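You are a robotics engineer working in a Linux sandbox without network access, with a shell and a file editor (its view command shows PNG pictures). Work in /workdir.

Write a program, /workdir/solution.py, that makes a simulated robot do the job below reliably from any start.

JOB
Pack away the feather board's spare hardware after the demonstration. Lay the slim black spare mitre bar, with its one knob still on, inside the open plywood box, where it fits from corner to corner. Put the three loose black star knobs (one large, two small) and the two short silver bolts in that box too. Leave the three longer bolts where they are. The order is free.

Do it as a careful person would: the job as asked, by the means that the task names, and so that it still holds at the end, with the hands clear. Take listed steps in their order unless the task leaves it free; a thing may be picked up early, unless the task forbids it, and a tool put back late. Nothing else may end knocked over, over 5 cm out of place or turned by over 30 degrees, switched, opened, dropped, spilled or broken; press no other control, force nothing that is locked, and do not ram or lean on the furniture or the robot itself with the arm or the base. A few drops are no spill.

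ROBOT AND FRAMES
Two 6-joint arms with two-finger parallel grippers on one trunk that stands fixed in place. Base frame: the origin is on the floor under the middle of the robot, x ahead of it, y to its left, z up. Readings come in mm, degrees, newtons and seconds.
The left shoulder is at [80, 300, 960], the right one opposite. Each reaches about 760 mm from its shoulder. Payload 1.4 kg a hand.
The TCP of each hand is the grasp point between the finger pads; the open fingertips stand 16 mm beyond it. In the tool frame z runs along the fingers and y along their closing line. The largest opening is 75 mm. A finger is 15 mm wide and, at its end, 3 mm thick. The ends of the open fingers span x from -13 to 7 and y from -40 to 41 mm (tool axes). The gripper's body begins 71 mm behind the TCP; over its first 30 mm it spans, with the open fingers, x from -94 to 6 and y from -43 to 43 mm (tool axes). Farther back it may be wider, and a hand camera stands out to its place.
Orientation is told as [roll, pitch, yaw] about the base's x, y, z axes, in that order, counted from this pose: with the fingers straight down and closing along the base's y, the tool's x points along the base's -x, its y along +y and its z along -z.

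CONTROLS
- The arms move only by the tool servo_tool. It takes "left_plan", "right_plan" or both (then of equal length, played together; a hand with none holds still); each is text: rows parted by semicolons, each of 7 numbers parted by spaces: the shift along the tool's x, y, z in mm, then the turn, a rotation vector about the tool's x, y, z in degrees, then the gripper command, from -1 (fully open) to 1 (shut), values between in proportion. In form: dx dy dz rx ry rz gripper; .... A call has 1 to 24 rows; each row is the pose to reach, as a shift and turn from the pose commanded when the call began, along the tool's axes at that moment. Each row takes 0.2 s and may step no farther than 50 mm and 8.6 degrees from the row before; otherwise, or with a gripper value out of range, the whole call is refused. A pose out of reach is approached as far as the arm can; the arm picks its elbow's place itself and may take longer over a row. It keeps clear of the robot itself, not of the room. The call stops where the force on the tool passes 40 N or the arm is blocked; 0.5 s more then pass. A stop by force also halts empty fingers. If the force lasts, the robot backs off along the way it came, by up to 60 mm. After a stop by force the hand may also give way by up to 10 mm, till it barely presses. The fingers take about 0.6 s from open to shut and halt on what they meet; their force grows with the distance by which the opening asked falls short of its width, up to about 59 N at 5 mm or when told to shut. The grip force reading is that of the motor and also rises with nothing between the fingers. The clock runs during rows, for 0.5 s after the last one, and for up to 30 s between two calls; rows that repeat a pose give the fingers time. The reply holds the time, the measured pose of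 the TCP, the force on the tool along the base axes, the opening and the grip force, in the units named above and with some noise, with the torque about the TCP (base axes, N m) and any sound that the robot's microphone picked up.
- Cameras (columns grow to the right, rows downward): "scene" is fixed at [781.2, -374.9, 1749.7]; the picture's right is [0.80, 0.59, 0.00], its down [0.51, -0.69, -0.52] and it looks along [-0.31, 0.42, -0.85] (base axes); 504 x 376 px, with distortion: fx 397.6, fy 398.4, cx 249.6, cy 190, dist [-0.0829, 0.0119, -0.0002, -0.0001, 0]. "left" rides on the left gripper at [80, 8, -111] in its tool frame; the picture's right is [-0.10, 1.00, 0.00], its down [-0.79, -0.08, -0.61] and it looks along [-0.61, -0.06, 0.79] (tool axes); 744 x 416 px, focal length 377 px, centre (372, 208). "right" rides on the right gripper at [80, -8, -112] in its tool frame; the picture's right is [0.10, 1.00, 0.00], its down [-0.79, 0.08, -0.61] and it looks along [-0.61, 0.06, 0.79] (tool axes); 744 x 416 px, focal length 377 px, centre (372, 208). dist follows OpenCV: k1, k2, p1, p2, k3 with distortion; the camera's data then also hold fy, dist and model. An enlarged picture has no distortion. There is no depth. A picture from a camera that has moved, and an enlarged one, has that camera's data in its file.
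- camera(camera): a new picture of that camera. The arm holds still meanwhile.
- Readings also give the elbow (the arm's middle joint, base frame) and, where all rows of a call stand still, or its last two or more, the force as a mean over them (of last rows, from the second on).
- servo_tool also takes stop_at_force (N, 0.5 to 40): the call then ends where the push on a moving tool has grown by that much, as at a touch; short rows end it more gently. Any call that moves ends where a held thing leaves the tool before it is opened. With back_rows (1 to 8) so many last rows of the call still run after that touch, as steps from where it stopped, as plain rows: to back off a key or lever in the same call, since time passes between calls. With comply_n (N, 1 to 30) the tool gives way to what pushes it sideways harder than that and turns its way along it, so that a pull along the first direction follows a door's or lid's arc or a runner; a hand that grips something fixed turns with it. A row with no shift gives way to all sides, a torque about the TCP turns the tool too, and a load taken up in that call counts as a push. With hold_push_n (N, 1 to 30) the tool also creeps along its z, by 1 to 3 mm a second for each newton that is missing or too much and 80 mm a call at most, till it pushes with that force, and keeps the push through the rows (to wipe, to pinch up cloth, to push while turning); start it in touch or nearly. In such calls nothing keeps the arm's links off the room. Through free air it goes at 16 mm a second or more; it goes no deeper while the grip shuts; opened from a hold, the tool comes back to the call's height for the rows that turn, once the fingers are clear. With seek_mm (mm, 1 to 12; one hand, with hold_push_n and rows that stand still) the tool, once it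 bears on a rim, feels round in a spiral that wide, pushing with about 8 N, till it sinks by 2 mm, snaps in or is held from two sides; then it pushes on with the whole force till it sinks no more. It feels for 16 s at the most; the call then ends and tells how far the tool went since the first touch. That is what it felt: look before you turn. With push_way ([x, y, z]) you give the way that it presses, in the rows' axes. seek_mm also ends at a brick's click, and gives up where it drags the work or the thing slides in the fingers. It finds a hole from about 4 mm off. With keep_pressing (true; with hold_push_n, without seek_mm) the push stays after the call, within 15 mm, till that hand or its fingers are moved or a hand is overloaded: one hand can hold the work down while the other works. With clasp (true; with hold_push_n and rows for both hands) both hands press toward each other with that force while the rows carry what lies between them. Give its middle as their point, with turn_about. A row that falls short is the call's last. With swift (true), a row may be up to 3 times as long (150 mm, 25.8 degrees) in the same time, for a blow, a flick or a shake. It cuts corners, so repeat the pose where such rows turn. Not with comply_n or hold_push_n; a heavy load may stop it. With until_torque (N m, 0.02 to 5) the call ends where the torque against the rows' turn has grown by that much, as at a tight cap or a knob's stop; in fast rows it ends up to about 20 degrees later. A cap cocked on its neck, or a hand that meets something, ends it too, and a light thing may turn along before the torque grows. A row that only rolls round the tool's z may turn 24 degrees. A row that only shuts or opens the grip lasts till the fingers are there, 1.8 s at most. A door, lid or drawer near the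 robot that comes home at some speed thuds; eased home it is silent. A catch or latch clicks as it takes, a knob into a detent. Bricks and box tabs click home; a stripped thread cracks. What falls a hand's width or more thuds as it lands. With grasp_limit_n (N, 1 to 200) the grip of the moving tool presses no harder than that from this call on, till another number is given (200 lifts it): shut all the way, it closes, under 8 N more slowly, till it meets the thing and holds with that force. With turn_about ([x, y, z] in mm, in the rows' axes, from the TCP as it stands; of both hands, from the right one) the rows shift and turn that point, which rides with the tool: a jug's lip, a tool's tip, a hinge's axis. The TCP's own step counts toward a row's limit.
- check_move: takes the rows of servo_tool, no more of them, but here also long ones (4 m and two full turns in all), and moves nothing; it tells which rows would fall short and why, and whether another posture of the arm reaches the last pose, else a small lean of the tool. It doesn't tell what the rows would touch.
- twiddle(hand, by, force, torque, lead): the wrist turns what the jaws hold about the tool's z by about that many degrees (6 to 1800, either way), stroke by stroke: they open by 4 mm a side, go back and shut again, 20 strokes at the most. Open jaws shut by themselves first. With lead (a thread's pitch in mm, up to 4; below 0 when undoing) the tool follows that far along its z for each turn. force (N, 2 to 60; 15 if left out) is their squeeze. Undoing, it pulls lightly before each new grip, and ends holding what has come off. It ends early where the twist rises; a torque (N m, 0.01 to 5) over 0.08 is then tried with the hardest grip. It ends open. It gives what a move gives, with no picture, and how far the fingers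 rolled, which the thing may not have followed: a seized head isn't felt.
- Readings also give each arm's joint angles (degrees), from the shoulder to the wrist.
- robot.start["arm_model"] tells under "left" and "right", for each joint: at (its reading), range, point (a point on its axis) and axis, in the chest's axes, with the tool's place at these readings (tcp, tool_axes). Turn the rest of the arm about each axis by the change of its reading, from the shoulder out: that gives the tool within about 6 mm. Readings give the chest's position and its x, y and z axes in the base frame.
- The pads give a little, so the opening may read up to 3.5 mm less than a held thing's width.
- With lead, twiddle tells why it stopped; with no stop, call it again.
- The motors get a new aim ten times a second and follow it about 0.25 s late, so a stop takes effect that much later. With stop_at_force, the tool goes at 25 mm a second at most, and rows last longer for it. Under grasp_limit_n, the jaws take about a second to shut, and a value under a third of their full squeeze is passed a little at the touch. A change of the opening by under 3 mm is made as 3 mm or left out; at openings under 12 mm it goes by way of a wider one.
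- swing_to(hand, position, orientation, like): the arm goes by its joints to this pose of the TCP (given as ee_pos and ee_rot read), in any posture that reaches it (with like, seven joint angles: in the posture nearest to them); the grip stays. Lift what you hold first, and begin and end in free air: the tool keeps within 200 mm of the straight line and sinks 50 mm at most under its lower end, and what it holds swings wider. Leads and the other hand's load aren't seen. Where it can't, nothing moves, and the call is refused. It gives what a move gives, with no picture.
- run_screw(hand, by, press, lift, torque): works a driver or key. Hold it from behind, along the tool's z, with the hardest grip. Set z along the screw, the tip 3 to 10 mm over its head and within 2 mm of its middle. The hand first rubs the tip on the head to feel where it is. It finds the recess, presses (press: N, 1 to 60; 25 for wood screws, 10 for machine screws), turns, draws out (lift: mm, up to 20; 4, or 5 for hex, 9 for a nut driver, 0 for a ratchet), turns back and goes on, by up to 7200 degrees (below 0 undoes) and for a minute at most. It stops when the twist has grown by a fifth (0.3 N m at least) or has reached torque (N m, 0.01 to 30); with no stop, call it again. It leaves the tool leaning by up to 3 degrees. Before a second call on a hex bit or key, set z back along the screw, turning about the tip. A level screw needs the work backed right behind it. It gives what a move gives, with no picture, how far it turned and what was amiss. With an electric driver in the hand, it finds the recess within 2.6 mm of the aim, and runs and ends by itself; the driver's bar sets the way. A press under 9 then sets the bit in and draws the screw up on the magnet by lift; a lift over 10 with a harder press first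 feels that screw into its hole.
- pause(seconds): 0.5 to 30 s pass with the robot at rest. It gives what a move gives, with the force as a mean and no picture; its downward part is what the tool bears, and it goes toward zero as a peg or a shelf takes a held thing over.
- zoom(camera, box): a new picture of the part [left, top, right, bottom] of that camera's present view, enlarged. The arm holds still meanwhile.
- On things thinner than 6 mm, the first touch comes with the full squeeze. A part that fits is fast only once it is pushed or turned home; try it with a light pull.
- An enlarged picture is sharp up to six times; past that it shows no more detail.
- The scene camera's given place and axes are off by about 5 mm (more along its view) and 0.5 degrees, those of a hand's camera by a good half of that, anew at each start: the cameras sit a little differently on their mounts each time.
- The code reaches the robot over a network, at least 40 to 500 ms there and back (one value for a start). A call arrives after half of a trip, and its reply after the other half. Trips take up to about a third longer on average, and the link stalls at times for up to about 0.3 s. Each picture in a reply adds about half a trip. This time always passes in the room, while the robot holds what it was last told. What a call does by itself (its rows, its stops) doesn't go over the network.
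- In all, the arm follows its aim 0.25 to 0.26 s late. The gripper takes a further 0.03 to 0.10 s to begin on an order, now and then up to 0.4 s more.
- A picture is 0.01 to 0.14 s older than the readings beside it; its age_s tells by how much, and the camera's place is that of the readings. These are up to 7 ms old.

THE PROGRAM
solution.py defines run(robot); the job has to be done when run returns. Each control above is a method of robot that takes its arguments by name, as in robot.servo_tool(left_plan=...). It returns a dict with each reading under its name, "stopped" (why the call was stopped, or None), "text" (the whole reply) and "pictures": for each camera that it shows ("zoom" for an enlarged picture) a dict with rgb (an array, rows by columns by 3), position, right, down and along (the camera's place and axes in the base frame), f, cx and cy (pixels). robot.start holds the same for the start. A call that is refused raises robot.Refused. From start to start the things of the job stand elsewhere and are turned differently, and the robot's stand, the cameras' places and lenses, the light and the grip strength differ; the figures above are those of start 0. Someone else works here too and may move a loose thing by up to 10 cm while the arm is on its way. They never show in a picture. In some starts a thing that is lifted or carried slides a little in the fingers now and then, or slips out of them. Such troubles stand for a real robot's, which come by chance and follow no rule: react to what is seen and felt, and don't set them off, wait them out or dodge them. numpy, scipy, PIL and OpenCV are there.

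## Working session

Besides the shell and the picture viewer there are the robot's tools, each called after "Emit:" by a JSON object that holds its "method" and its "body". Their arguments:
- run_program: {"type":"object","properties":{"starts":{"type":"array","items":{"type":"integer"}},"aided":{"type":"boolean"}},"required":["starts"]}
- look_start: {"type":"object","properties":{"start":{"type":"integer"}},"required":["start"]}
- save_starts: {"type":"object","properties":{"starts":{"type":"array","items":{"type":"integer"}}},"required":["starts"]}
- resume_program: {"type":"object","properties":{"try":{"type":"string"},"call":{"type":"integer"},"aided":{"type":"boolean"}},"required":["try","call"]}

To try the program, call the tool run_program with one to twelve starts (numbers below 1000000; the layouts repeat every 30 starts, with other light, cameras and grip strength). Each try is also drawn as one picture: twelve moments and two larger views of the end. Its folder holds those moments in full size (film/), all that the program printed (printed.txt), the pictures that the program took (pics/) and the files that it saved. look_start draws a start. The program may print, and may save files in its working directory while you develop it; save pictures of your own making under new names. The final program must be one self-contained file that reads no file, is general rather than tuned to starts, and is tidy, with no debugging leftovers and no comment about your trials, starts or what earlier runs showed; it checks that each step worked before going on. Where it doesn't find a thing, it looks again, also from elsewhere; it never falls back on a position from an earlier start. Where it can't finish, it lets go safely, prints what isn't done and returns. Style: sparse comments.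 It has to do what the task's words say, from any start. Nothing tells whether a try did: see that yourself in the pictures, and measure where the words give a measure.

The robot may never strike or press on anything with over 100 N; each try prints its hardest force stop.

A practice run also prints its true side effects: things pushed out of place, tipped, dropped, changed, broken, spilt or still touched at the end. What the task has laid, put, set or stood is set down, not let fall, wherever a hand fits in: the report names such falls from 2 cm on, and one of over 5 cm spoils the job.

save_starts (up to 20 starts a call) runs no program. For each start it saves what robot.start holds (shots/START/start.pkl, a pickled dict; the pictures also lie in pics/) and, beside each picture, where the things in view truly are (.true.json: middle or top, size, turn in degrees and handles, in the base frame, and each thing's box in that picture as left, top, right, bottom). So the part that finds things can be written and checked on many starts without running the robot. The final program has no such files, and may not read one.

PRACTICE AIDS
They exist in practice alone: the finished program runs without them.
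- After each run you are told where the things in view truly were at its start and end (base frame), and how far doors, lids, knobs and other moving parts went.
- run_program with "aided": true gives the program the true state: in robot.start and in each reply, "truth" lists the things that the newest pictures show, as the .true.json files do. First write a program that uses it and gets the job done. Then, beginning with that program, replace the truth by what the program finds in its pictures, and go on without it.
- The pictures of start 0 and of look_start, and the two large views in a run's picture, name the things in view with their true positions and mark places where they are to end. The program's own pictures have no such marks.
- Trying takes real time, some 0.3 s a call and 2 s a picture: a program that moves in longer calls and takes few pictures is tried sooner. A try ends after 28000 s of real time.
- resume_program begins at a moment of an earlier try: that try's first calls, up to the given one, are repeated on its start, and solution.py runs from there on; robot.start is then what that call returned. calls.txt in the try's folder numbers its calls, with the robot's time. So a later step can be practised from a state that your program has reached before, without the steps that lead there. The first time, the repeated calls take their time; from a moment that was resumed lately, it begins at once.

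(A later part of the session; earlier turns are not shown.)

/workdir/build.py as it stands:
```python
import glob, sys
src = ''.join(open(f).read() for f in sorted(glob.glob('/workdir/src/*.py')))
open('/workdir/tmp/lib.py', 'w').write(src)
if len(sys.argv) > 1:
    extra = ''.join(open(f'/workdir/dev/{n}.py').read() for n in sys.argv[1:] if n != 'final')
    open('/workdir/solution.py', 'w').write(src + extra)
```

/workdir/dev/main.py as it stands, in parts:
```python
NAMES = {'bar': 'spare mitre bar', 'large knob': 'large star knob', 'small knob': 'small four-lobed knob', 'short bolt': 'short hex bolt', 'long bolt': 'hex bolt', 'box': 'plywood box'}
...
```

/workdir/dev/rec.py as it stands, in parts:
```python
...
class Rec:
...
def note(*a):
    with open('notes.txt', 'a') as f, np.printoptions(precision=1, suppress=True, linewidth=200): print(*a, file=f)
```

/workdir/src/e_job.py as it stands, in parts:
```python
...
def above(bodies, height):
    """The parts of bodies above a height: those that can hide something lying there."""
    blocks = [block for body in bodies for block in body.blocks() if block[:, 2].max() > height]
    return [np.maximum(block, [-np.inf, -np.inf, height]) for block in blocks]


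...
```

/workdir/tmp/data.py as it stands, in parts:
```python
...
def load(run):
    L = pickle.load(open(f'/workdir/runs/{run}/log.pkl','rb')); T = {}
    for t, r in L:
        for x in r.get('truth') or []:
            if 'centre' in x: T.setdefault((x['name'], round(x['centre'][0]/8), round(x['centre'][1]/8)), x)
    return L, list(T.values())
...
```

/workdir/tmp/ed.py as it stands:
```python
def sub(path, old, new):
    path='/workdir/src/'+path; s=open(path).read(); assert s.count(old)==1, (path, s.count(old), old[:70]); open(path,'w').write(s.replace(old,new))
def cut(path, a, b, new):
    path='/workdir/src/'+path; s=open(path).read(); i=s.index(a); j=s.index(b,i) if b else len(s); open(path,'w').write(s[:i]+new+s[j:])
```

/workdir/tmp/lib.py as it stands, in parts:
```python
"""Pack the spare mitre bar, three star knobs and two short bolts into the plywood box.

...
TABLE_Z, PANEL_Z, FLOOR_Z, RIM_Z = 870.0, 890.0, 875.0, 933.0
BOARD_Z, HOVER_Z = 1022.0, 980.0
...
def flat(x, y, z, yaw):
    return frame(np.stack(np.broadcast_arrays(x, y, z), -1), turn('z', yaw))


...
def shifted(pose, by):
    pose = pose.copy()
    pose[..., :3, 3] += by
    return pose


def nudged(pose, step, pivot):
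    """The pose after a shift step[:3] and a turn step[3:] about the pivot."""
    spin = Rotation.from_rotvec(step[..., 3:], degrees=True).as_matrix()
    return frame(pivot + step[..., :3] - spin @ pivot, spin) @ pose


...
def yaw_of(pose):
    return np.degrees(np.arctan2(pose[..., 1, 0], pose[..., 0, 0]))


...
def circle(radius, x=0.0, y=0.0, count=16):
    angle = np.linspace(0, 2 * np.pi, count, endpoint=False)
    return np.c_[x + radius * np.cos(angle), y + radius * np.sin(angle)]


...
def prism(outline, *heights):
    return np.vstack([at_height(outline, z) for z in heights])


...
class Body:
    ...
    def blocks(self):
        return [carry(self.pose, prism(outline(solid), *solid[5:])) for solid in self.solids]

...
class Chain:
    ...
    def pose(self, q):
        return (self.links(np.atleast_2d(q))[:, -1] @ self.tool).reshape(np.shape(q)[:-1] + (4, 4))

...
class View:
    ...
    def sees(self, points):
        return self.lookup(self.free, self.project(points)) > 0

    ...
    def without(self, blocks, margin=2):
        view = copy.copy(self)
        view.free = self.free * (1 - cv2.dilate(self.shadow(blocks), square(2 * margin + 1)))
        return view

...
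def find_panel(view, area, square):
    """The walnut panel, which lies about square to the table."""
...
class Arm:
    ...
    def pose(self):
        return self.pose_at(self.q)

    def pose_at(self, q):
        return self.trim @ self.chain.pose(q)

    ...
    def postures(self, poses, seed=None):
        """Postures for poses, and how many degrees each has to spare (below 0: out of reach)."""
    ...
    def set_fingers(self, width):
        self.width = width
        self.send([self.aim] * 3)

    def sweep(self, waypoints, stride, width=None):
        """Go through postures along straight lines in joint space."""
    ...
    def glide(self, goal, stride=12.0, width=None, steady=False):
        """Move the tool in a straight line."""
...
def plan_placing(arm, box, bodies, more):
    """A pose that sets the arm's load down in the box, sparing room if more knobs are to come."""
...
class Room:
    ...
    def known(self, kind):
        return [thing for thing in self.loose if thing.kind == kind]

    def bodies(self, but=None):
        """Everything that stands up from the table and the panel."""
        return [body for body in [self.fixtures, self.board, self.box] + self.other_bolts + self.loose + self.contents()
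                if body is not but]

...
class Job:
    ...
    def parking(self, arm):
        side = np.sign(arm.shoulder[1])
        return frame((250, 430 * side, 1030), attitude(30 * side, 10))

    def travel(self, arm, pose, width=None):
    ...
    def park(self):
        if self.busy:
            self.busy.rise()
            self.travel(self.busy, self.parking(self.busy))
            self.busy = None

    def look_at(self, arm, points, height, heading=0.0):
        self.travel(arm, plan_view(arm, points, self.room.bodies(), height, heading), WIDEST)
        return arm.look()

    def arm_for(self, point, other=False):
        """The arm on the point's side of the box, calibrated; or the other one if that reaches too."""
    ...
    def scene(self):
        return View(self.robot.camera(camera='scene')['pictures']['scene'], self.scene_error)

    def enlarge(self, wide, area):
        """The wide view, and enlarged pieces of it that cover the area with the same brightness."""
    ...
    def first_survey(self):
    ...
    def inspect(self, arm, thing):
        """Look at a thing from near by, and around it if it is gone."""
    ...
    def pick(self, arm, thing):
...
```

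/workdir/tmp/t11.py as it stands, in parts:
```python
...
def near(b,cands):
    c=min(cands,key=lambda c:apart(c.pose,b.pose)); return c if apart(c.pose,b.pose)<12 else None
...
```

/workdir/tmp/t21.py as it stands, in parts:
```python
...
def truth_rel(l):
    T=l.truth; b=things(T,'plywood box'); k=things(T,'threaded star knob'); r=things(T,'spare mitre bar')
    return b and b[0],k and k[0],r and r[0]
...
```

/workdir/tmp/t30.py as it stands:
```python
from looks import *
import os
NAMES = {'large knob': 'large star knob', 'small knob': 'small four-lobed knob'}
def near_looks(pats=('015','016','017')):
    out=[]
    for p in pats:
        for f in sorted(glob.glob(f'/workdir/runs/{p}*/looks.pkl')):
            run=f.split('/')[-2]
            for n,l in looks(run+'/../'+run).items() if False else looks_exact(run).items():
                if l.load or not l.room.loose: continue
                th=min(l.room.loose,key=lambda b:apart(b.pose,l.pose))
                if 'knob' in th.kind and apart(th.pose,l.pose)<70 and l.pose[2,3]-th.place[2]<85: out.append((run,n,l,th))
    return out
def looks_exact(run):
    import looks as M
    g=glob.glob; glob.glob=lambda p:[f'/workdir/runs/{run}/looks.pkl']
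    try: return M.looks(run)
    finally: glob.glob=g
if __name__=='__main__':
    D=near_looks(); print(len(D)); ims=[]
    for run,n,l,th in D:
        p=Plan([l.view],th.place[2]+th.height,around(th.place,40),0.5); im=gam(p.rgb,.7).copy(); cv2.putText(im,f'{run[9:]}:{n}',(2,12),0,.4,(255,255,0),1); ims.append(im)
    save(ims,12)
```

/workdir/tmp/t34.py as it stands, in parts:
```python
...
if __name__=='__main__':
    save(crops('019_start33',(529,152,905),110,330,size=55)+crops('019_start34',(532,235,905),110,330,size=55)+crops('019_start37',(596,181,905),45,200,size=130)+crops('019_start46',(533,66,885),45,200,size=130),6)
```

View /workdir/tmp/a.png

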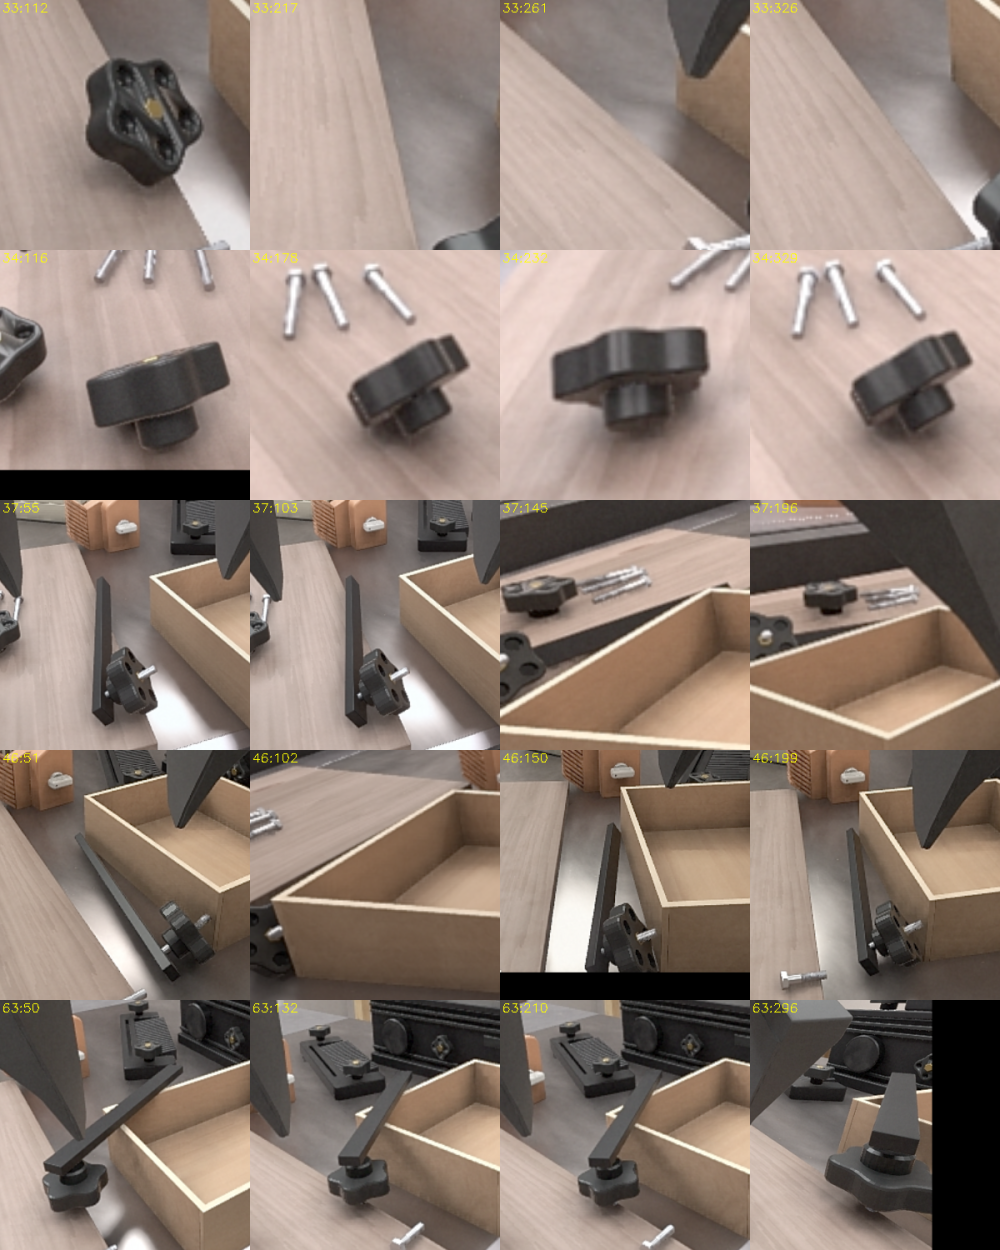

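```bash
cd /workdir
cd tmp && cat > t42.py <<'EOF'
# collect offline cases of fallen things: (name, kind, truth, room, views)
from t30 import *
cases=[]
def truth_at(log,n,name,near):
    for e in log[n::-1]:
        for t in e[2].get('truth') or []:
            if t['name']==name and 'centre' in t and np.hypot(*np.subtract(t['centre'][:2],near[:2]))<120: return t
for run,kind,name,p,lo,hi in (('019_start33','large knob','large star knob',(529,152,905),105,130),('019_start34','large knob','large star knob',(532,235,905),110,240),('019_start37','bar','spare mitre bar',(596,181,905),45,110),('019_start46','bar','spare mitre bar',(533,66,885),45,160),('020_start63','bar','spare mitre bar',(574,67,915),45,140)):
    log=pickle.load(open(f'/workdir/runs/{run}/log.pkl','rb')); K=looks_exact(run); p=np.array(p,float)
    ls=[l for n,l in K.items() if lo<=n<=hi and not l.load and l.view.sees(p+prism(circle(30),0)).all() and np.linalg.norm(l.view.pose[:3,3]-p)<420]
    print(run,[(l.n,l.view.pose[:3,3].round().astype(int).tolist()) for l in ls][:8])
    print(truth_at(log,ls[0].n,name,p), truth_at(log,ls[0].n,'threaded star knob',p) if kind=='bar' else '')
    print([ (i,e[1].get('box')) for i,e in enumerate(log) if lo-15<=i<=hi and (e[0]=='zoom' or e[1].get('camera')=='scene')][:12])
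EOF
python3 t42.py | cut -c1-420
```

```text
019_start33 [(112, [231, 241, 1145]), (129, [361, 199, 1061])]
{'name': 'large star knob', 'centre': [529.0, 152.0, 909.0], 'size': [52.0, 53.0, 30.0], 'yaw': 121.0, 'tilt': 46, 'foot_top_z': [875.0, 944.0], 'handles': [[527.0, 147.0, 913.0]]} 
[(104, None), (106, None), (108, None), (109, [83, 210, 251, 335]), (110, [231, 210, 399, 335]), (116, None), (119, None), (122, None), (130, None)]
019_start34 [(116, [386, 250, 1071]), (118, [265, 280, 1149]), (122, [427, 169, 970]), (145, [208, 293, 1148]), (164, [219, 254, 1146]), (166, [219, 187, 1145]), (174, [199, 158, 1145]), (196, [387, 265, 1068])]
{'name': 'large star knob', 'centre': [532.0, 235.0, 909.0], 'size': [52.0, 53.0, 30.0], 'yaw': 109.0, 'tilt': 46, 'foot_top_z': [875.0, 944.0], 'handles': [[537.0, 234.0, 913.0]]} 
[(107, None), (109, None), (111, None), (112, [71, 203, 239, 328]), (113, [157, 203, 325, 328]), (114, [243, 203, 411, 328]), (119, None), (136, None), (138, None), (140, None), (141, [71, 203, 239, 328]), (142, [157, 203, 325, 328])]
019_start37 [(55, [269, 267, 1143]), (76, [270, 166, 1138]), (84, [268, 230, 1143]), (103, [281, 270, 1147])]
{'name': 'spare mitre bar', 'centre': [596.0, 181.0, 913.0], 'size': [215.0, 19.0, 56.0], 'yaw': 166.0, 'tilt': 58, 'foot_top_z': [890.0, 935.0]} {'name': 'threaded star knob', 'centre': [512.0, 202.0, 913.0], 'size': [53.0, 50.0, 26.0], 'yaw': 166.0, 'tilt': 58, 'foot_top_z': [884.0, 941.0], 'handles': [[510.0, 198.0, 915.0]]}
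[(49, None), (51, None), (53, None), (59, None), (62, None), (65, None), (99, None), (101, None)]
019_start46 [(60, [235, -88, 1093]), (72, [221, 132, 1147]), (111, [206, 116, 1141])]
{'name': 'spare mitre bar', 'centre': [533.0, 66.0, 893.0], 'size': [215.0, 19.0, 56.0], 'yaw': 172.0, 'tilt': 58, 'foot_top_z': [870.0, 915.0]} {'name': 'threaded star knob', 'centre': [446.0, 78.0, 893.0], 'size': [53.0, 50.0, 26.0], 'yaw': 172.0, 'tilt': 58, 'foot_top_z': [864.0, 921.0], 'handles': [[446.0, 73.0, 895.0]]}
[(45, None), (47, None), (49, None), (55, None), (58, None), (61, None), (95, None), (97, None), (134, None), (136, None)]
020_start63 []Traceback (most recent call last):
  File "/workdir/tmp/t42.py", line 12, in <module>
    print(truth_at(log,ls[0].n,name,p), truth_at(log,ls[0].n,'threaded star knob',p) if kind=='bar' else '')
                       ~~^^^
IndexError: list index out of range
```

```bash
cd /workdir && cat > dev/falls.py <<'EOF'


def run(robot):
    robot = Rec(robot); job = Job(robot); data = []
    rng = np.random.default_rng(int(abs(robot.start['left_ee_pos'][0]) * 1000))
    for arm in job.arms:
        arm.glide(shifted(arm.pose, [0, 0, 95]), 25); arm.sweep(arm.postures(job.parking(arm)[None])[0], 32)
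    job.first_survey(); room = job.room
    keep = lambda v: {**v.__dict__, 'rgb': v.rgb.clip(0, 255).astype(np.uint8)}
    pack = lambda b: b and (b.kind, b.pose.copy(), b.solids)
    for kind in ('small knob', 'large knob', 'bar', 'small knob'):
        try:
            thing = max(room.known(kind), key=lambda t: t.place[1]); arm = job.arm_for(thing.place)
            job.inspect(arm, thing); job.pick(arm, thing)
            share = rng.uniform(-0.1, 1.0 if kind == 'bar' else 0.6)
            pose, way, opening, cost = plan_placing(arm, room.box, room.bodies() + [room.panel], True)
            q = arm.postures(shifted(pose, way * (HOVER_Z - pose[2, 3]))[None])[0][0]
            goal = arm.pose_at(arm.q + max(share, 0) * (q - arm.q))
            goal = nudged(goal, np.r_[0, 0, 8, rng.normal(size=3) * [12, 8, 3]], goal[:3, 3])
            job.travel(arm, goal)
            at = (arm.pose @ arm.load.pose)
            arm.set_fingers(min(arm.opening + 14, 75)); arm.load = None
            job.park(); wide = job.scene()
            T = [t for t in robot.truth if 'centre' in t]
            mine = min([t for t in T if t['name'] == NAMES[kind]], key=lambda t: np.hypot(*(at[:2, 3] - t['centre'][:2])))
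            note('FELL', kind, round(share, 2), mine['centre'], mine['tilt'], mine['foot_top_z'][0])
            if mine['centre'][2] < 850: continue
            place = np.array(mine['centre'], float); knob = place
            if kind == 'bar': knob = np.array([t for t in T if t['name'] == 'threaded star knob'][0]['centre'], float)
            tiles = job.enlarge(wide, room.area)
            case = dict(kind=kind, at=at, truth=T, mine=mine, knob=knob, scene=[keep(v) for v in tiles], hand=[], box=pack(room.box), board=pack(room.board), panel=pack(room.panel),
                        loose=[pack(b) for b in room.loose], other_bolts=[pack(b) for b in room.other_bolts])
            data.append(case)
            fallen = Body('large knob' if kind == 'bar' else kind, flat(*knob[:2], 870, 0), [(0, 0, 0, 0, 27, 0, knob[2] - 845)]); fallen.kind = 'fallen'
            room.other_bolts.append(fallen)
            if kind == 'bar': room.other_bolts.append(Body('fallen', flat(*place[:2], 870, np.degrees(np.arctan2(*(knob - place)[1::-1]))), [(-108, 108, -22, 22, 0, 0, mine['foot_top_z'][1] - 870)]))
            arm = job.arm_for(place)
            for heading in (-35, 35, 0):
                points = place + prism(circle(100 if kind == 'bar' else 45), -20, 20)
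                case['hand'].append(keep(job.look_at(arm, points, 1075 if kind == 'bar' else 1030, heading)))
        except Exception as e:
            note('ERR', kind, repr(e))
            if job.busy and job.busy.load: break
    pickle.dump(data, open('falls.pkl', 'wb'))
EOF
python3 build.py rec main falls
```

```text
(no output)
```

Emit:
{"method": "run_program", "body": {"starts": [30,31,35,38,41,44,47,52], "aided": true}}

```text
start 30: the program crashed; ended at 11 s after 14 calls; force stops 0; side effects: none; picture: runs/021_start30/film.png
truly, at the start (base frame, mm): spare mitre bar middle [589.0, 127.0, 918.0], turned 144.0 degrees; plywood box top [510.0, -70.0, 875.0], turned 90.0 degrees; large star knob middle [577.0, 210.0, 905.0], turned 110.0 degrees; plywood box middle [510.0, -70.0, 901.0], turned 90.0 degrees; small four-lobed knob middle [460.0, -332.0, 883.0], turned 54.0 degrees; small four-lobed knob middle [589.0, 298.0, 903.0], turned 71.0 degrees; short hex bolt middle [462.0, 103.0, 894.0], turned 179.0 degrees; threaded star knob middle [518.0, 178.0, 918.0], turned 144.0 degrees; tall board far knob middle [570.0, -227.0, 1013.0], turned to 0.0 degrees (shut 0.0, open 270.0); walnut panel middle [627.0, 208.0, 880.0], turned 88.0 degrees; hex bolt middle [635.0, 183.0, 894.0], turned -94.0 degrees; hex bolt middle [658.0, 230.0, 894.0], turned -116.0 degrees; hex bolt middle [652.0, 210.0, 894.0], turned -102.0 degrees; tall board comb middle [696.0, -262.0, 939.0], slid to 0.0 (shut 0.0, open 9.0); tall black feather board middle [697.0, -227.0, 944.0], turned -180.0 degrees; plywood board middle [594.0, 553.0, 879.0], turned 90.0 degrees
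truly, at the end (base frame, mm): spare mitre bar middle [589.0, 127.0, 918.0], turned 144.0 degrees; plywood box top [510.0, -70.0, 875.0], turned 90.0 degrees; large star knob middle [577.0, 210.0, 905.0], turned 110.0 degrees; plywood box middle [510.0, -70.0, 901.0], turned 90.0 degrees; small four-lobed knob middle [460.0, -332.0, 883.0], turned 54.0 degrees; small four-lobed knob middle [589.0, 298.0, 903.0], turned 71.0 degrees; short hex bolt middle [462.0, 103.0, 894.0], turned 179.0 degrees; short hex bolt middle [452.0, -218.0, 874.0], turned -180.0 degrees; fence lock lever middle [277.0, 438.0, 772.0], turned to -0.0 degrees (shut 0.0, open 70.0); tall board far knob middle [570.0, -227.0, 1013.0], turned to 0.0 degrees (shut 0.0, open 270.0); threaded star knob middle [518.0, 178.0, 918.0], turned 144.0 degrees; plywood board middle [594.0, 553.0, 879.0], turned 90.0 degrees; teal board fifth feather middle [515.0, 683.0, 880.0], turned to 0.0 degrees (shut 0.0, open 14.0); teal board fourth feather middle [539.0, 683.0, 880.0], turned to 0.0 degrees (shut 0.0, open 14.0); teal board third feather middle [563.0, 683.0, 880.0], turned to 0.0 degrees (shut 0.0, open 14.0)
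truly, parts that move: tall board far knob turns from 0 (shut) to 270 (open) degrees: 0 at the start, 0 to 0 on the way, 0 at the end; tall board comb slides from 0 (shut) to 9 (open) mm: 0 at the start, 0 to 0 on the way, 0 at the end; hold-down arm turns from 0 (shut) to 60 (open) degrees: -0 at the start, -0 to -0 on the way, -0 at the end; tall board near knob turns from 0 (shut) to 270 (open) degrees: 0 at the start, 0 to 0 on the way, 0 at the end; teal board fifth feather turns from 0 (shut) to 14 (open) degrees: 0 at the start, 0 to 0 on the way, 0 at the end; flat board far knob turns from 0 (shut) to 270 (open) degrees: 0 at the start, 0 to 0 on the way, 0 at the end; teal board fourth feather turns from 0 (shut) to 14 (open) degrees: 0 at the start, 0 to 0 on the way, 0 at the end; teal board third feather turns from 0 (shut) to 14 (open) degrees: 0 at the start, 0 to 0 on the way, 0 at the end
Traceback (most recent call last):
  File "solution.py", line 1611, in run
    job.first_survey(); room = job.room
    ~~~~~~~~~~~~~~~~^^
  File "solution.py", line 1288, in first_survey
    panel = find_panel(wide.without([np.vstack(above([box], PANEL_Z))] + board.blocks()), (300, 1000, -100, 600))
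TypeError: find_panel() missing 1 required positional argument: 'square'

start 31: the program crashed; ended at 9 s after 13 calls; force stops 0; side effects: none; picture: runs/021_start31/film.png
truly, at the start (base frame, mm): spare mitre bar middle [589.0, 177.0, 918.0], turned 144.0 degrees; plywood box top [506.0, -27.0, 875.0], turned 94.0 degrees; large star knob middle [577.0, 260.0, 905.0], turned 110.0 degrees; plywood box middle [506.0, -27.0, 901.0], turned 94.0 degrees; small four-lobed knob middle [462.0, -278.0, 883.0], turned 138.0 degrees; small four-lobed knob middle [448.0, 324.0, 903.0], turned 105.0 degrees; short hex bolt middle [462.0, 153.0, 894.0], turned 179.0 degrees; short hex bolt middle [452.0, -168.0, 874.0], turned -180.0 degrees; fence lock lever middle [277.0, 488.0, 772.0], turned to -0.0 degrees (shut 0.0, open 70.0); threaded star knob middle [518.0, 228.0, 918.0], turned 144.0 degrees; tall board far knob middle [570.0, -177.0, 1013.0], turned to 0.0 degrees (shut 0.0, open 270.0); tall board comb middle [696.0, -212.0, 939.0], slid to 0.0 (shut 0.0, open 9.0); tall board side knob middle [675.0, -154.0, 930.0], turned to 0.0 degrees (shut 0.0, open 270.0); walnut panel middle [627.0, 258.0, 880.0], turned 88.0 degrees; tall black feather board middle [697.0, -177.0, 944.0], turned -180.0 degrees; hold-down arm middle [672.0, -179.0, 1041.0], turned to -0.0 degrees (shut 0.0, open 60.0)
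truly, at the end (base frame, mm): spare mitre bar middle [589.0, 177.0, 918.0], turned 144.0 degrees; plywood box top [506.0, -27.0, 875.0], turned 94.0 degrees; large star knob middle [577.0, 260.0, 905.0], turned 110.0 degrees; plywood box middle [506.0, -27.0, 901.0], turned 94.0 degrees; small four-lobed knob middle [462.0, -278.0, 883.0], turned 138.0 degrees; small four-lobed knob middle [448.0, 324.0, 903.0], turned 105.0 degrees; short hex bolt middle [462.0, 153.0, 894.0], turned 179.0 degrees; short hex bolt middle [452.0, -168.0, 874.0], turned -180.0 degrees; fence lock lever middle [277.0, 488.0, 772.0], turned to -0.0 degrees (shut 0.0, open 70.0); threaded star knob middle [518.0, 228.0, 918.0], turned 144.0 degrees; tall board far knob middle [570.0, -177.0, 1013.0], turned to 0.0 degrees (shut 0.0, open 270.0); plywood board middle [594.0, 603.0, 879.0], turned 90.0 degrees; walnut panel middle [627.0, 258.0, 880.0], turned 88.0 degrees
truly, parts that move: fence lock lever turns from 0 (shut) to 70 (open) degrees: -0 at the start, -0 to -0 on the way, -0 at the end; tall board far knob turns from 0 (shut) to 270 (open) degrees: 0 at the start, 0 to 0 on the way, 0 at the end; tall board comb slides from 0 (shut) to 9 (open) mm: 0 at the start, 0 to 0 on the way, 0 at the end; tall board side knob turns from 0 (shut) to 270 (open) degrees: 0 at the start, 0 to 0 on the way, 0 at the end; hold-down arm turns from 0 (shut) to 60 (open) degrees: -0 at the start, -0 to -0 on the way, -0 at the end; tall board near knob turns from 0 (shut) to 270 (open) degrees: 0 at the start, 0 to 0 on the way, 0 at the end
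Traceback (most recent call last):
  File "solution.py", line 1611, in run
    job.first_survey(); room = job.room
    ~~~~~~~~~~~~~~~~^^
  File "solution.py", line 1288, in first_survey
    panel = find_panel(wide.without([np.vstack(above([box], PANEL_Z))] + board.blocks()), (300, 1000, -100, 600))
TypeError: find_panel() missing 1 required positional argument: 'square'

start 35: the program crashed; ended at 9 s after 13 calls; force stops 0; side effects: none; picture: runs/021_start35/film.png
truly, at the start (base frame, mm): spare mitre bar middle [589.0, 177.0, 918.0], turned 144.0 degrees; plywood box top [510.0, -20.0, 875.0], turned 90.0 degrees; large star knob middle [577.0, 260.0, 905.0], turned 110.0 degrees; plywood box middle [510.0, -20.0, 901.0], turned 90.0 degrees; small four-lobed knob middle [561.0, -328.0, 883.0], turned -87.0 degrees; small four-lobed knob middle [468.0, 346.0, 903.0], turned 123.0 degrees; short hex bolt middle [462.0, 153.0, 894.0], turned 179.0 degrees; short hex bolt middle [452.0, -168.0, 874.0], turned -180.0 degrees; fence lock lever middle [277.0, 488.0, 772.0], turned to -0.0 degrees (shut 0.0, open 70.0); threaded star knob middle [518.0, 228.0, 918.0], turned 144.0 degrees; tall board far knob middle [570.0, -177.0, 1013.0], turned to 0.0 degrees (shut 0.0, open 270.0); tall board comb middle [696.0, -212.0, 939.0], slid to 0.0 (shut 0.0, open 9.0); tall board side knob middle [675.0, -154.0, 930.0], turned to 0.0 degrees (shut 0.0, open 270.0); walnut panel middle [627.0, 258.0, 880.0], turned 88.0 degrees; tall black feather board middle [697.0, -177.0, 944.0], turned -180.0 degrees; hold-down arm middle [672.0, -179.0, 1041.0], turned to -0.0 degrees (shut 0.0, open 60.0)
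truly, at the end (base frame, mm): spare mitre bar middle [589.0, 177.0, 918.0], turned 144.0 degrees; plywood box top [510.0, -20.0, 875.0], turned 90.0 degrees; large star knob middle [577.0, 260.0, 905.0], turned 110.0 degrees; plywood box middle [510.0, -20.0, 901.0], turned 90.0 degrees; small four-lobed knob middle [561.0, -328.0, 883.0], turned -87.0 degrees; small four-lobed knob middle [468.0, 346.0, 903.0], turned 123.0 degrees; short hex bolt middle [462.0, 153.0, 894.0], turned 179.0 degrees; short hex bolt middle [452.0, -168.0, 874.0], turned -180.0 degrees; fence lock lever middle [277.0, 488.0, 772.0], turned to -0.0 degrees (shut 0.0, open 70.0); threaded star knob middle [518.0, 228.0, 918.0], turned 144.0 degrees; tall board far knob middle [570.0, -177.0, 1013.0], turned to 0.0 degrees (shut 0.0, open 270.0); plywood board middle [594.0, 603.0, 879.0], turned 90.0 degrees; walnut panel middle [627.0, 258.0, 880.0], turned 88.0 degrees
truly, parts that move: fence lock lever turns from 0 (shut) to 70 (open) degrees: -0 at the start, -0 to -0 on the way, -0 at the end; tall board far knob turns from 0 (shut) to 270 (open) degrees: 0 at the start, 0 to 0 on the way, 0 at the end; tall board comb slides from 0 (shut) to 9 (open) mm: 0 at the start, 0 to 0 on the way, 0 at the end; tall board side knob turns from 0 (shut) to 270 (open) degrees: 0 at the start, 0 to 0 on the way, 0 at the end; hold-down arm turns from 0 (shut) to 60 (open) degrees: -0 at the start, -0 to -0 on the way, -0 at the end; tall board near knob turns from 0 (shut) to 270 (open) degrees: 0 at the start, 0 to 0 on the way, 0 at the end
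Traceback (most recent call last):
  File "solution.py", line 1611, in run
    job.first_survey(); room = job.room
    ~~~~~~~~~~~~~~~~^^
  File "solution.py", line 1288, in first_survey
    panel = find_panel(wide.without([np.vstack(above([box], PANEL_Z))] + board.blocks()), (300, 1000, -100, 600))
TypeError: find_panel() missing 1 required positional argument: 'square'

start 38: the program crashed; ended at 12 s after 13 calls; force stops 0; side effects: none; picture: runs/021_start38/film.png
truly, at the start (base frame, mm): spare mitre bar middle [639.0, 127.0, 918.0], turned 144.0 degrees; plywood box top [608.0, -63.0, 875.0], turned -88.0 degrees; large star knob middle [627.0, 210.0, 905.0], turned 110.0 degrees; plywood box middle [608.0, -63.0, 901.0], turned -88.0 degrees; small four-lobed knob middle [628.0, -335.0, 883.0], turned 156.0 degrees; small four-lobed knob middle [570.0, 309.0, 903.0], turned 30.0 degrees; short hex bolt middle [512.0, 103.0, 894.0], turned 179.0 degrees; short hex bolt middle [502.0, -218.0, 874.0], turned -180.0 degrees; fence lock lever middle [327.0, 438.0, 772.0], turned to -0.0 degrees (shut 0.0, open 70.0); threaded star knob middle [568.0, 178.0, 918.0], turned 144.0 degrees; tall board far knob middle [620.0, -227.0, 1013.0], turned to 0.0 degrees (shut 0.0, open 270.0); walnut panel middle [677.0, 208.0, 880.0], turned 88.0 degrees; hex bolt middle [685.0, 183.0, 894.0], turned -94.0 degrees; hex bolt middle [702.0, 210.0, 894.0], turned -102.0 degrees; hex bolt middle [708.0, 230.0, 894.0], turned -116.0 degrees; tall board side knob middle [725.0, -204.0, 930.0], turned to 0.0 degrees (shut 0.0, open 270.0)
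truly, at the end (base frame, mm): spare mitre bar middle [639.0, 127.0, 918.0], turned 144.0 degrees; plywood box top [608.0, -63.0, 875.0], turned -88.0 degrees; large star knob middle [627.0, 210.0, 905.0], turned 110.0 degrees; plywood box middle [608.0, -63.0, 901.0], turned -88.0 degrees; small four-lobed knob middle [628.0, -335.0, 883.0], turned 156.0 degrees; small four-lobed knob middle [570.0, 309.0, 903.0], turned 30.0 degrees; short hex bolt middle [512.0, 103.0, 894.0], turned 179.0 degrees; short hex bolt middle [502.0, -218.0, 874.0], turned -180.0 degrees; fence lock lever middle [327.0, 438.0, 772.0], turned to -0.0 degrees (shut 0.0, open 70.0); tall board far knob middle [620.0, -227.0, 1013.0], turned to 0.0 degrees (shut 0.0, open 270.0); threaded star knob middle [568.0, 178.0, 918.0], turned 144.0 degrees; plywood board middle [644.0, 553.0, 879.0], turned 90.0 degrees
truly, parts that move: fence lock lever turns from 0 (shut) to 70 (open) degrees: -0 at the start, -0 to -0 on the way, -0 at the end; tall board far knob turns from 0 (shut) to 270 (open) degrees: 0 at the start, 0 to 0 on the way, 0 at the end; tall board side knob turns from 0 (shut) to 270 (open) degrees: 0 at the start, 0 to 0 on the way, 0 at the end; tall board comb slides from 0 (shut) to 9 (open) mm: 0 at the start, 0 to 0 on the way, 0 at the end; hold-down arm turns from 0 (shut) to 60 (open) degrees: -0 at the start, -0 to -0 on the way, -0 at the end; tall board near knob turns from 0 (shut) to 270 (open) degrees: 0 at the start, 0 to 0 on the way, 0 at the end
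Traceback (most recent call last):
  File "solution.py", line 1611, in run
    job.first_survey(); room = job.room
    ~~~~~~~~~~~~~~~~^^
  File "solution.py", line 1288, in first_survey
    panel = find_panel(wide.without([np.vstack(above([box], PANEL_Z))] + board.blocks()), (300, 1000, -100, 600))
TypeError: find_panel() missing 1 required positional argument: 'square'

start 41: the program crashed; ended at 17 s after 14 calls; force stops 0; side effects: none; picture: runs/021_start41/film.png
truly, at the start (base frame, mm): spare mitre bar middle [589.0, 177.0, 918.0], turned 144.0 degrees; plywood box top [510.0, -20.0, 875.0], turned 90.0 degrees; large star knob middle [577.0, 260.0, 905.0], turned 110.0 degrees; plywood box middle [510.0, -20.0, 901.0], turned 90.0 degrees; small four-lobed knob middle [597.0, -313.0, 883.0], turned -143.0 degrees; small four-lobed knob middle [560.0, 334.0, 903.0], turned 89.0 degrees; short hex bolt middle [462.0, 153.0, 894.0], turned 179.0 degrees; short hex bolt middle [452.0, -168.0, 874.0], turned -180.0 degrees; fence lock lever middle [277.0, 488.0, 772.0], turned to -0.0 degrees (shut 0.0, open 70.0); threaded star knob middle [518.0, 228.0, 918.0], turned 144.0 degrees; tall board far knob middle [570.0, -177.0, 1013.0], turned to 0.0 degrees (shut 0.0, open 270.0); tall board comb middle [696.0, -212.0, 939.0], slid to 0.0 (shut 0.0, open 9.0); walnut panel middle [627.0, 258.0, 880.0], turned 88.0 degrees; tall black feather board middle [697.0, -177.0, 944.0], turned -180.0 degrees; hex bolt middle [635.0, 233.0, 894.0], turned -94.0 degrees; hold-down arm middle [672.0, -179.0, 1041.0], turned to -0.0 degrees (shut 0.0, open 60.0)
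truly, at the end (base frame, mm): spare mitre bar middle [589.0, 177.0, 918.0], turned 144.0 degrees; plywood box top [510.0, -20.0, 875.0], turned 90.0 degrees; large star knob middle [577.0, 260.0, 905.0], turned 110.0 degrees; plywood box middle [510.0, -20.0, 901.0], turned 90.0 degrees; small four-lobed knob middle [597.0, -313.0, 883.0], turned -143.0 degrees; small four-lobed knob middle [560.0, 334.0, 903.0], turned 89.0 degrees; short hex bolt middle [462.0, 153.0, 894.0], turned 179.0 degrees; short hex bolt middle [452.0, -168.0, 874.0], turned -180.0 degrees; fence lock lever middle [277.0, 488.0, 772.0], turned to -0.0 degrees (shut 0.0, open 70.0); threaded star knob middle [518.0, 228.0, 918.0], turned 144.0 degrees; tall board far knob middle [570.0, -177.0, 1013.0], turned to 0.0 degrees (shut 0.0, open 270.0); plywood board middle [594.0, 603.0, 879.0], turned 90.0 degrees; teal board fifth feather middle [515.0, 733.0, 880.0], turned to 0.0 degrees (shut 0.0, open 14.0); walnut panel middle [627.0, 258.0, 880.0], turned 88.0 degrees; teal board fourth feather middle [539.0, 733.0, 880.0], turned to 0.0 degrees (shut 0.0, open 14.0)
truly, parts that move: fence lock lever turns from 0 (shut) to 70 (open) degrees: -0 at the start, -0 to -0 on the way, -0 at the end; tall board far knob turns from 0 (shut) to 270 (open) degrees: 0 at the start, 0 to 0 on the way, 0 at the end; tall board comb slides from 0 (shut) to 9 (open) mm: 0 at the start, 0 to 0 on the way, 0 at the end; hold-down arm turns from 0 (shut) to 60 (open) degrees: -0 at the start, -0 to -0 on the way, -0 at the end; tall board near knob turns from 0 (shut) to 270 (open) degrees: 0 at the start, 0 to 0 on the way, 0 at the end; teal board fifth feather turns from 0 (shut) to 14 (open)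 degrees: 0 at the start, 0 to 0 on the way, 0 at the end; teal board fourth feather turns from 0 (shut) to 14 (open) degrees: 0 at the start, 0 to 0 on the way, 0 at the end
Traceback (most recent call last):
  File "solution.py", line 1611, in run
    job.first_survey(); room = job.room
    ~~~~~~~~~~~~~~~~^^
  File "solution.py", line 1288, in first_survey
    panel = find_panel(wide.without([np.vstack(above([box], PANEL_Z))] + board.blocks()), (300, 1000, -100, 600))
TypeError: find_panel() missing 1 required positional argument: 'square'

start 44: the program crashed; ended at 10 s after 11 calls; force stops 0; side effects: none; picture: runs/021_start44/film.png
truly, at the start (base frame, mm): spare mitre bar middle [589.0, 227.0, 918.0], turned 144.0 degrees; plywood box top [508.0, 49.0, 875.0], turned 175.0 degrees; large star knob middle [577.0, 310.0, 905.0], turned 110.0 degrees; plywood box middle [508.0, 49.0, 901.0], turned 175.0 degrees; small four-lobed knob middle [467.0, -237.0, 883.0], turned -20.0 degrees; small four-lobed knob middle [497.0, 401.0, 903.0], turned -174.0 degrees; short hex bolt middle [462.0, 203.0, 894.0], turned 179.0 degrees; short hex bolt middle [452.0, -118.0, 874.0], turned -180.0 degrees; threaded star knob middle [518.0, 278.0, 918.0], turned 144.0 degrees; tall board far knob middle [570.0, -127.0, 1013.0], turned to 0.0 degrees (shut 0.0, open 270.0); walnut panel middle [627.0, 308.0, 880.0], turned 88.0 degrees; tall board comb middle [696.0, -162.0, 939.0], slid to 0.0 (shut 0.0, open 9.0); hex bolt middle [635.0, 283.0, 894.0], turned -94.0 degrees; tall board side knob middle [675.0, -104.0, 930.0], turned to 0.0 degrees (shut 0.0, open 270.0); tall black feather board middle [697.0, -127.0, 944.0], turned -180.0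 degrees; hex bolt middle [652.0, 310.0, 894.0], turned -102.0 degrees
truly, at the end (base frame, mm): spare mitre bar middle [589.0, 227.0, 918.0], turned 144.0 degrees; plywood box top [508.0, 49.0, 875.0], turned 175.0 degrees; large star knob middle [577.0, 310.0, 905.0], turned 110.0 degrees; plywood box middle [508.0, 49.0, 901.0], turned 175.0 degrees; small four-lobed knob middle [467.0, -237.0, 883.0], turned -20.0 degrees; small four-lobed knob middle [497.0, 401.0, 903.0], turned -174.0 degrees; short hex bolt middle [462.0, 203.0, 894.0], turned 179.0 degrees; short hex bolt middle [452.0, -118.0, 874.0], turned -180.0 degrees; threaded star knob middle [518.0, 278.0, 918.0], turned 144.0 degrees; walnut panel middle [627.0, 308.0, 880.0], turned 88.0 degrees; plywood board middle [594.0, 653.0, 879.0], turned 90.0 degrees; hex bolt middle [635.0, 283.0, 894.0], turned -94.0 degrees; tall board far knob middle [570.0, -127.0, 1013.0], turned to 0.0 degrees (shut 0.0, open 270.0); hex bolt middle [658.0, 330.0, 894.0], turned -116.0 degrees; hex bolt middle [652.0, 310.0, 894.0], turned -102.0 degrees
truly, parts that move: tall board far knob turns from 0 (shut) to 270 (open) degrees: 0 at the start, 0 to 0 on the way, 0 at the end; tall board comb slides from 0 (shut) to 9 (open) mm: 0 at the start, 0 to 0 on the way, 0 at the end; tall board side knob turns from 0 (shut) to 270 (open) degrees: 0 at the start, 0 to 0 on the way, 0 at the end; hold-down arm turns from 0 (shut) to 60 (open) degrees: -0 at the start, -0 to -0 on the way, -0 at the end; tall board near knob turns from 0 (shut) to 270 (open) degrees: 0 at the start, 0 to 0 on the way, 0 at the end; fence lock lever turns from 0 (shut) to 70 (open) degrees: -0 at the start, -0 to -0 on the way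, -0 at the end
Traceback (most recent call last):
  File "solution.py", line 1611, in run
    job.first_survey(); room = job.room
    ~~~~~~~~~~~~~~~~^^
  File "solution.py", line 1288, in first_survey
    panel = find_panel(wide.without([np.vstack(above([box], PANEL_Z))] + board.blocks()), (300, 1000, -100, 600))
TypeError: find_panel() missing 1 required positional argument: 'square'

start 47: the program crashed; ended at 15 s after 11 calls; force stops 0; side effects: none; picture: runs/021_start47/film.png
truly, at the start (base frame, mm): spare mitre bar middle [589.0, 127.0, 918.0], turned 144.0 degrees; plywood box top [510.0, -70.0, 875.0], turned 90.0 degrees; large star knob middle [577.0, 210.0, 905.0], turned 110.0 degrees; plywood box middle [510.0, -70.0, 901.0], turned 90.0 degrees; small four-lobed knob middle [593.0, -373.0, 883.0], turned -50.0 degrees; small four-lobed knob middle [500.0, 268.0, 903.0], turned -111.0 degrees; short hex bolt middle [462.0, 103.0, 894.0], turned 179.0 degrees; short hex bolt middle [452.0, -218.0, 874.0], turned -180.0 degrees; threaded star knob middle [518.0, 178.0, 918.0], turned 144.0 degrees; tall board far knob middle [570.0, -227.0, 1013.0], turned to 0.0 degrees (shut 0.0, open 270.0); walnut panel middle [627.0, 208.0, 880.0], turned 88.0 degrees; hex bolt middle [635.0, 183.0, 894.0], turned -94.0 degrees; hex bolt middle [658.0, 230.0, 894.0], turned -116.0 degrees; hex bolt middle [652.0, 210.0, 894.0], turned -102.0 degrees; tall board side knob middle [675.0, -204.0, 930.0], turned to 0.0 degrees (shut 0.0, open 270.0); tall board comb middle [696.0, -262.0, 939.0], slid to 0.0 (shut 0.0, open 9.0)
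truly, at the end (base frame, mm): spare mitre bar middle [589.0, 127.0, 918.0], turned 144.0 degrees; plywood box top [510.0, -70.0, 875.0], turned 90.0 degrees; large star knob middle [577.0, 210.0, 905.0], turned 110.0 degrees; plywood box middle [510.0, -70.0, 901.0], turned 90.0 degrees; small four-lobed knob middle [593.0, -373.0, 883.0], turned -50.0 degrees; small four-lobed knob middle [500.0, 268.0, 903.0], turned -111.0 degrees; short hex bolt middle [462.0, 103.0, 894.0], turned 179.0 degrees; short hex bolt middle [452.0, -218.0, 874.0], turned -180.0 degrees; tall board far knob middle [570.0, -227.0, 1013.0], turned to 0.0 degrees (shut 0.0, open 270.0); threaded star knob middle [518.0, 178.0, 918.0], turned 144.0 degrees; plywood board middle [594.0, 553.0, 879.0], turned 90.0 degrees
truly, parts that move: tall board far knob turns from 0 (shut) to 270 (open) degrees: 0 at the start, 0 to 0 on the way, 0 at the end; tall board side knob turns from 0 (shut) to 270 (open) degrees: 0 at the start, 0 to 0 on the way, 0 at the end; tall board comb slides from 0 (shut) to 9 (open) mm: 0 at the start, 0 to 0 on the way, 0 at the end; hold-down arm turns from 0 (shut) to 60 (open) degrees: -0 at the start, -0 to -0 on the way, -0 at the end; tall board near knob turns from 0 (shut) to 270 (open) degrees: 0 at the start, 0 to 0 on the way, 0 at the end
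Traceback (most recent call last):
  File "solution.py", line 1611, in run
    job.first_survey(); room = job.room
    ~~~~~~~~~~~~~~~~^^
  File "solution.py", line 1288, in first_survey
    panel = find_panel(wide.without([np.vstack(above([box], PANEL_Z))] + board.blocks()), (300, 1000, -100, 600))
TypeError: find_panel() missing 1 required positional argument: 'square'

start 52: the program crashed; ended at 9 s after 13 calls; force stops 0; side effects: none; picture: runs/021_start52/film.png
truly, at the start (base frame, mm): spare mitre bar middle [639.0, 177.0, 918.0], turned 144.0 degrees; plywood box top [577.0, -31.0, 875.0], turned -11.0 degrees; large star knob middle [627.0, 260.0, 905.0], turned 110.0 degrees; plywood box middle [577.0, -31.0, 901.0], turned -11.0 degrees; small four-lobed knob middle [625.0, -275.0, 883.0], turned -57.0 degrees; small four-lobed knob middle [494.0, 261.0, 903.0], turned 80.0 degrees; short hex bolt middle [512.0, 153.0, 894.0], turned 179.0 degrees; threaded star knob middle [568.0, 228.0, 918.0], turned 144.0 degrees; walnut panel middle [677.0, 258.0, 880.0], turned 88.0 degrees; tall board far knob middle [620.0, -177.0, 1013.0], turned to 0.0 degrees (shut 0.0, open 270.0); hex bolt middle [685.0, 233.0, 894.0], turned -94.0 degrees; hex bolt middle [702.0, 260.0, 894.0], turned -102.0 degrees; hex bolt middle [708.0, 280.0, 894.0], turned -116.0 degrees; tall board side knob middle [725.0, -154.0, 930.0], turned to 0.0 degrees (shut 0.0, open 270.0); tall board comb middle [746.0, -212.0, 939.0], slid to 0.0 (shut 0.0, open 9.0); tall black feather board middle [747.0, -177.0, 944.0], turned -180.0 degrees
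truly, at the end (base frame, mm): spare mitre bar middle [639.0, 177.0, 918.0], turned 144.0 degrees; plywood box top [577.0, -31.0, 875.0], turned -11.0 degrees; large star knob middle [627.0, 260.0, 905.0], turned 110.0 degrees; plywood box middle [577.0, -31.0, 901.0], turned -11.0 degrees; small four-lobed knob middle [625.0, -275.0, 883.0], turned -57.0 degrees; small four-lobed knob middle [494.0, 261.0, 903.0], turned 80.0 degrees; short hex bolt middle [512.0, 153.0, 894.0], turned 179.0 degrees; short hex bolt middle [502.0, -168.0, 874.0], turned -180.0 degrees; threaded star knob middle [568.0, 228.0, 918.0], turned 144.0 degrees; tall board far knob middle [620.0, -177.0, 1013.0], turned to 0.0 degrees (shut 0.0, open 270.0)
truly, parts that move: tall board far knob turns from 0 (shut) to 270 (open) degrees: 0 at the start, 0 to 0 on the way, 0 at the end; tall board side knob turns from 0 (shut) to 270 (open) degrees: 0 at the start, 0 to 0 on the way, 0 at the end; tall board comb slides from 0 (shut) to 9 (open) mm: 0 at the start, 0 to 0 on the way, 0 at the end; hold-down arm turns from 0 (shut) to 60 (open) degrees: -0 at the start, -0 to -0 on the way, -0 at the end; tall board near knob turns from 0 (shut) to 270 (open) degrees: 0 at the start, 0 to 0 on the way, 0 at the end; fence lock lever turns from 0 (shut) to 70 (open) degrees: -0 at the start, -0 to -0 on the way, -0 at the end
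Traceback (most recent call last):
  File "solution.py", line 1611, in run
    job.first_survey(); room = job.room
    ~~~~~~~~~~~~~~~~^^
  File "solution.py", line 1288, in first_survey
    panel = find_panel(wide.without([np.vstack(above([box], PANEL_Z))] + board.blocks()), (300, 1000, -100, 600))
TypeError: find_panel() missing 1 required positional argument: 'square'
```

```bash
cd /workdir/tmp && python3 - <<'EOF'
from ed import *
sub('e_job.py',"""        panel = find_panel(wide.without([np.vstack(above([box], PANEL_Z))] + board.blocks()), (300, 1000, -100, 600))
""","""        clear = wide.without([np.vstack(above([box], PANEL_Z))] + board.blocks())
        panel = find_panel(clear, (300, 1000, -100, 600), yaw_of(board.pose))
""")
EOF
cd ..; python3 build.py rec main falls
```

```text
(no output)
```

Emit:
{"method": "run_program", "body": {"starts": [30], "aided": true}}

```text
start 30: the program ran to its end; ended at 129 s after 92 calls; force stops 0; side effects: spare bar is still touched; star knob was dropped, not set down; small four-lobed knob was let fall 7 cm into its place; picture: runs/022_start30/film.png
truly, at the start (base frame, mm): spare mitre bar middle [589.0, 127.0, 918.0], turned 144.0 degrees; plywood box top [510.0, -70.0, 875.0], turned 90.0 degrees; large star knob middle [577.0, 210.0, 905.0], turned 110.0 degrees; plywood box middle [510.0, -70.0, 901.0], turned 90.0 degrees; small four-lobed knob middle [460.0, -332.0, 883.0], turned 54.0 degrees; small four-lobed knob middle [589.0, 298.0, 903.0], turned 71.0 degrees; short hex bolt middle [462.0, 103.0, 894.0], turned 179.0 degrees; threaded star knob middle [518.0, 178.0, 918.0], turned 144.0 degrees; tall board far knob middle [570.0, -227.0, 1013.0], turned to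 0.0 degrees (shut 0.0, open 270.0); walnut panel middle [627.0, 208.0, 880.0], turned 88.0 degrees; hex bolt middle [635.0, 183.0, 894.0], turned -94.0 degrees; hex bolt middle [658.0, 230.0, 894.0], turned -116.0 degrees; hex bolt middle [652.0, 210.0, 894.0], turned -102.0 degrees; tall board comb middle [696.0, -262.0, 939.0], slid to 0.0 (shut 0.0, open 9.0); tall black feather board middle [697.0, -227.0, 944.0], turned -180.0 degrees; plywood board middle [594.0, 553.0, 879.0], turned 90.0 degrees
truly, at the end (base frame, mm): spare mitre bar middle [534.0, 143.0, 985.0], turned 146.0 degrees; plywood box top [510.0, -70.0, 875.0], turned 90.0 degrees; large star knob middle [579.0, 203.0, 905.0], turned 83.0 degrees; plywood box middle [510.0, -70.0, 901.0], turned 90.0 degrees; small four-lobed knob middle [460.0, -332.0, 883.0], turned 54.0 degrees; small four-lobed knob middle [608.0, 165.0, 905.0], turned 116.0 degrees; short hex bolt middle [462.0, 103.0, 894.0], turned 179.0 degrees; short hex bolt middle [452.0, -218.0, 874.0], turned -180.0 degrees; threaded star knob middle [461.0, 192.0, 987.0], turned 146.0 degrees; hex bolt middle [635.0, 183.0, 894.0], turned -94.0 degrees; walnut panel middle [627.0, 208.0, 880.0], turned 88.0 degrees; hex bolt middle [652.0, 210.0, 894.0], turned -102.0 degrees; hex bolt middle [658.0, 230.0, 894.0], turned -116.0 degrees; small board magnet knob middle [792.0, 2.0, 915.0], turned to -0.0 degrees (shut 0.0, open 180.0); small magnetic board comb middle [834.0, 73.0, 921.0], slid to -0.0 (shut 0.0, open 8.0); rip fence middle [695.0, 438.0, 896.0], slid to 0.0 (shut -90.0, open 360.0)
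truly, parts that move: tall board far knob turns from 0 (shut) to 270 (open) degrees: 0 at the start, 0 to 0 on the way, 0 at the end; tall board comb slides from 0 (shut) to 9 (open) mm: 0 at the start, 0 to 0 on the way, 0 at the end; hold-down arm turns from 0 (shut) to 60 (open) degrees: -0 at the start, -0 to -0 on the way, -0 at the end; tall board near knob turns from 0 (shut) to 270 (open) degrees: 0 at the start, 0 to 0 on the way, 0 at the end; teal board fifth feather turns from 0 (shut) to 14 (open) degrees: 0 at the start, 0 to 0 on the way, 0 at the end; flat board far knob turns from 0 (shut) to 270 (open) degrees: 0 at the start, 0 to 0 on the way, 0 at the end; teal board fourth feather turns from 0 (shut) to 14 (open) degrees: 0 at the start, 0 to 0 on the way, 0 at the end; teal board third feather turns from 0 (shut) to 14 (open) degrees: 0 at the start, 0 to 0 on the way, 0 at the end
```

```bash
cd /workdir; grep -E 'FELL|ERR' runs/022*/notes.txt
```

```text
FELL small knob 0.32 [597.0, 179.0, 906.0] 42 878.0
ERR large knob Trouble('the fingers missed the large knob')
ERR bar Trouble('the left arm cannot reach')
```

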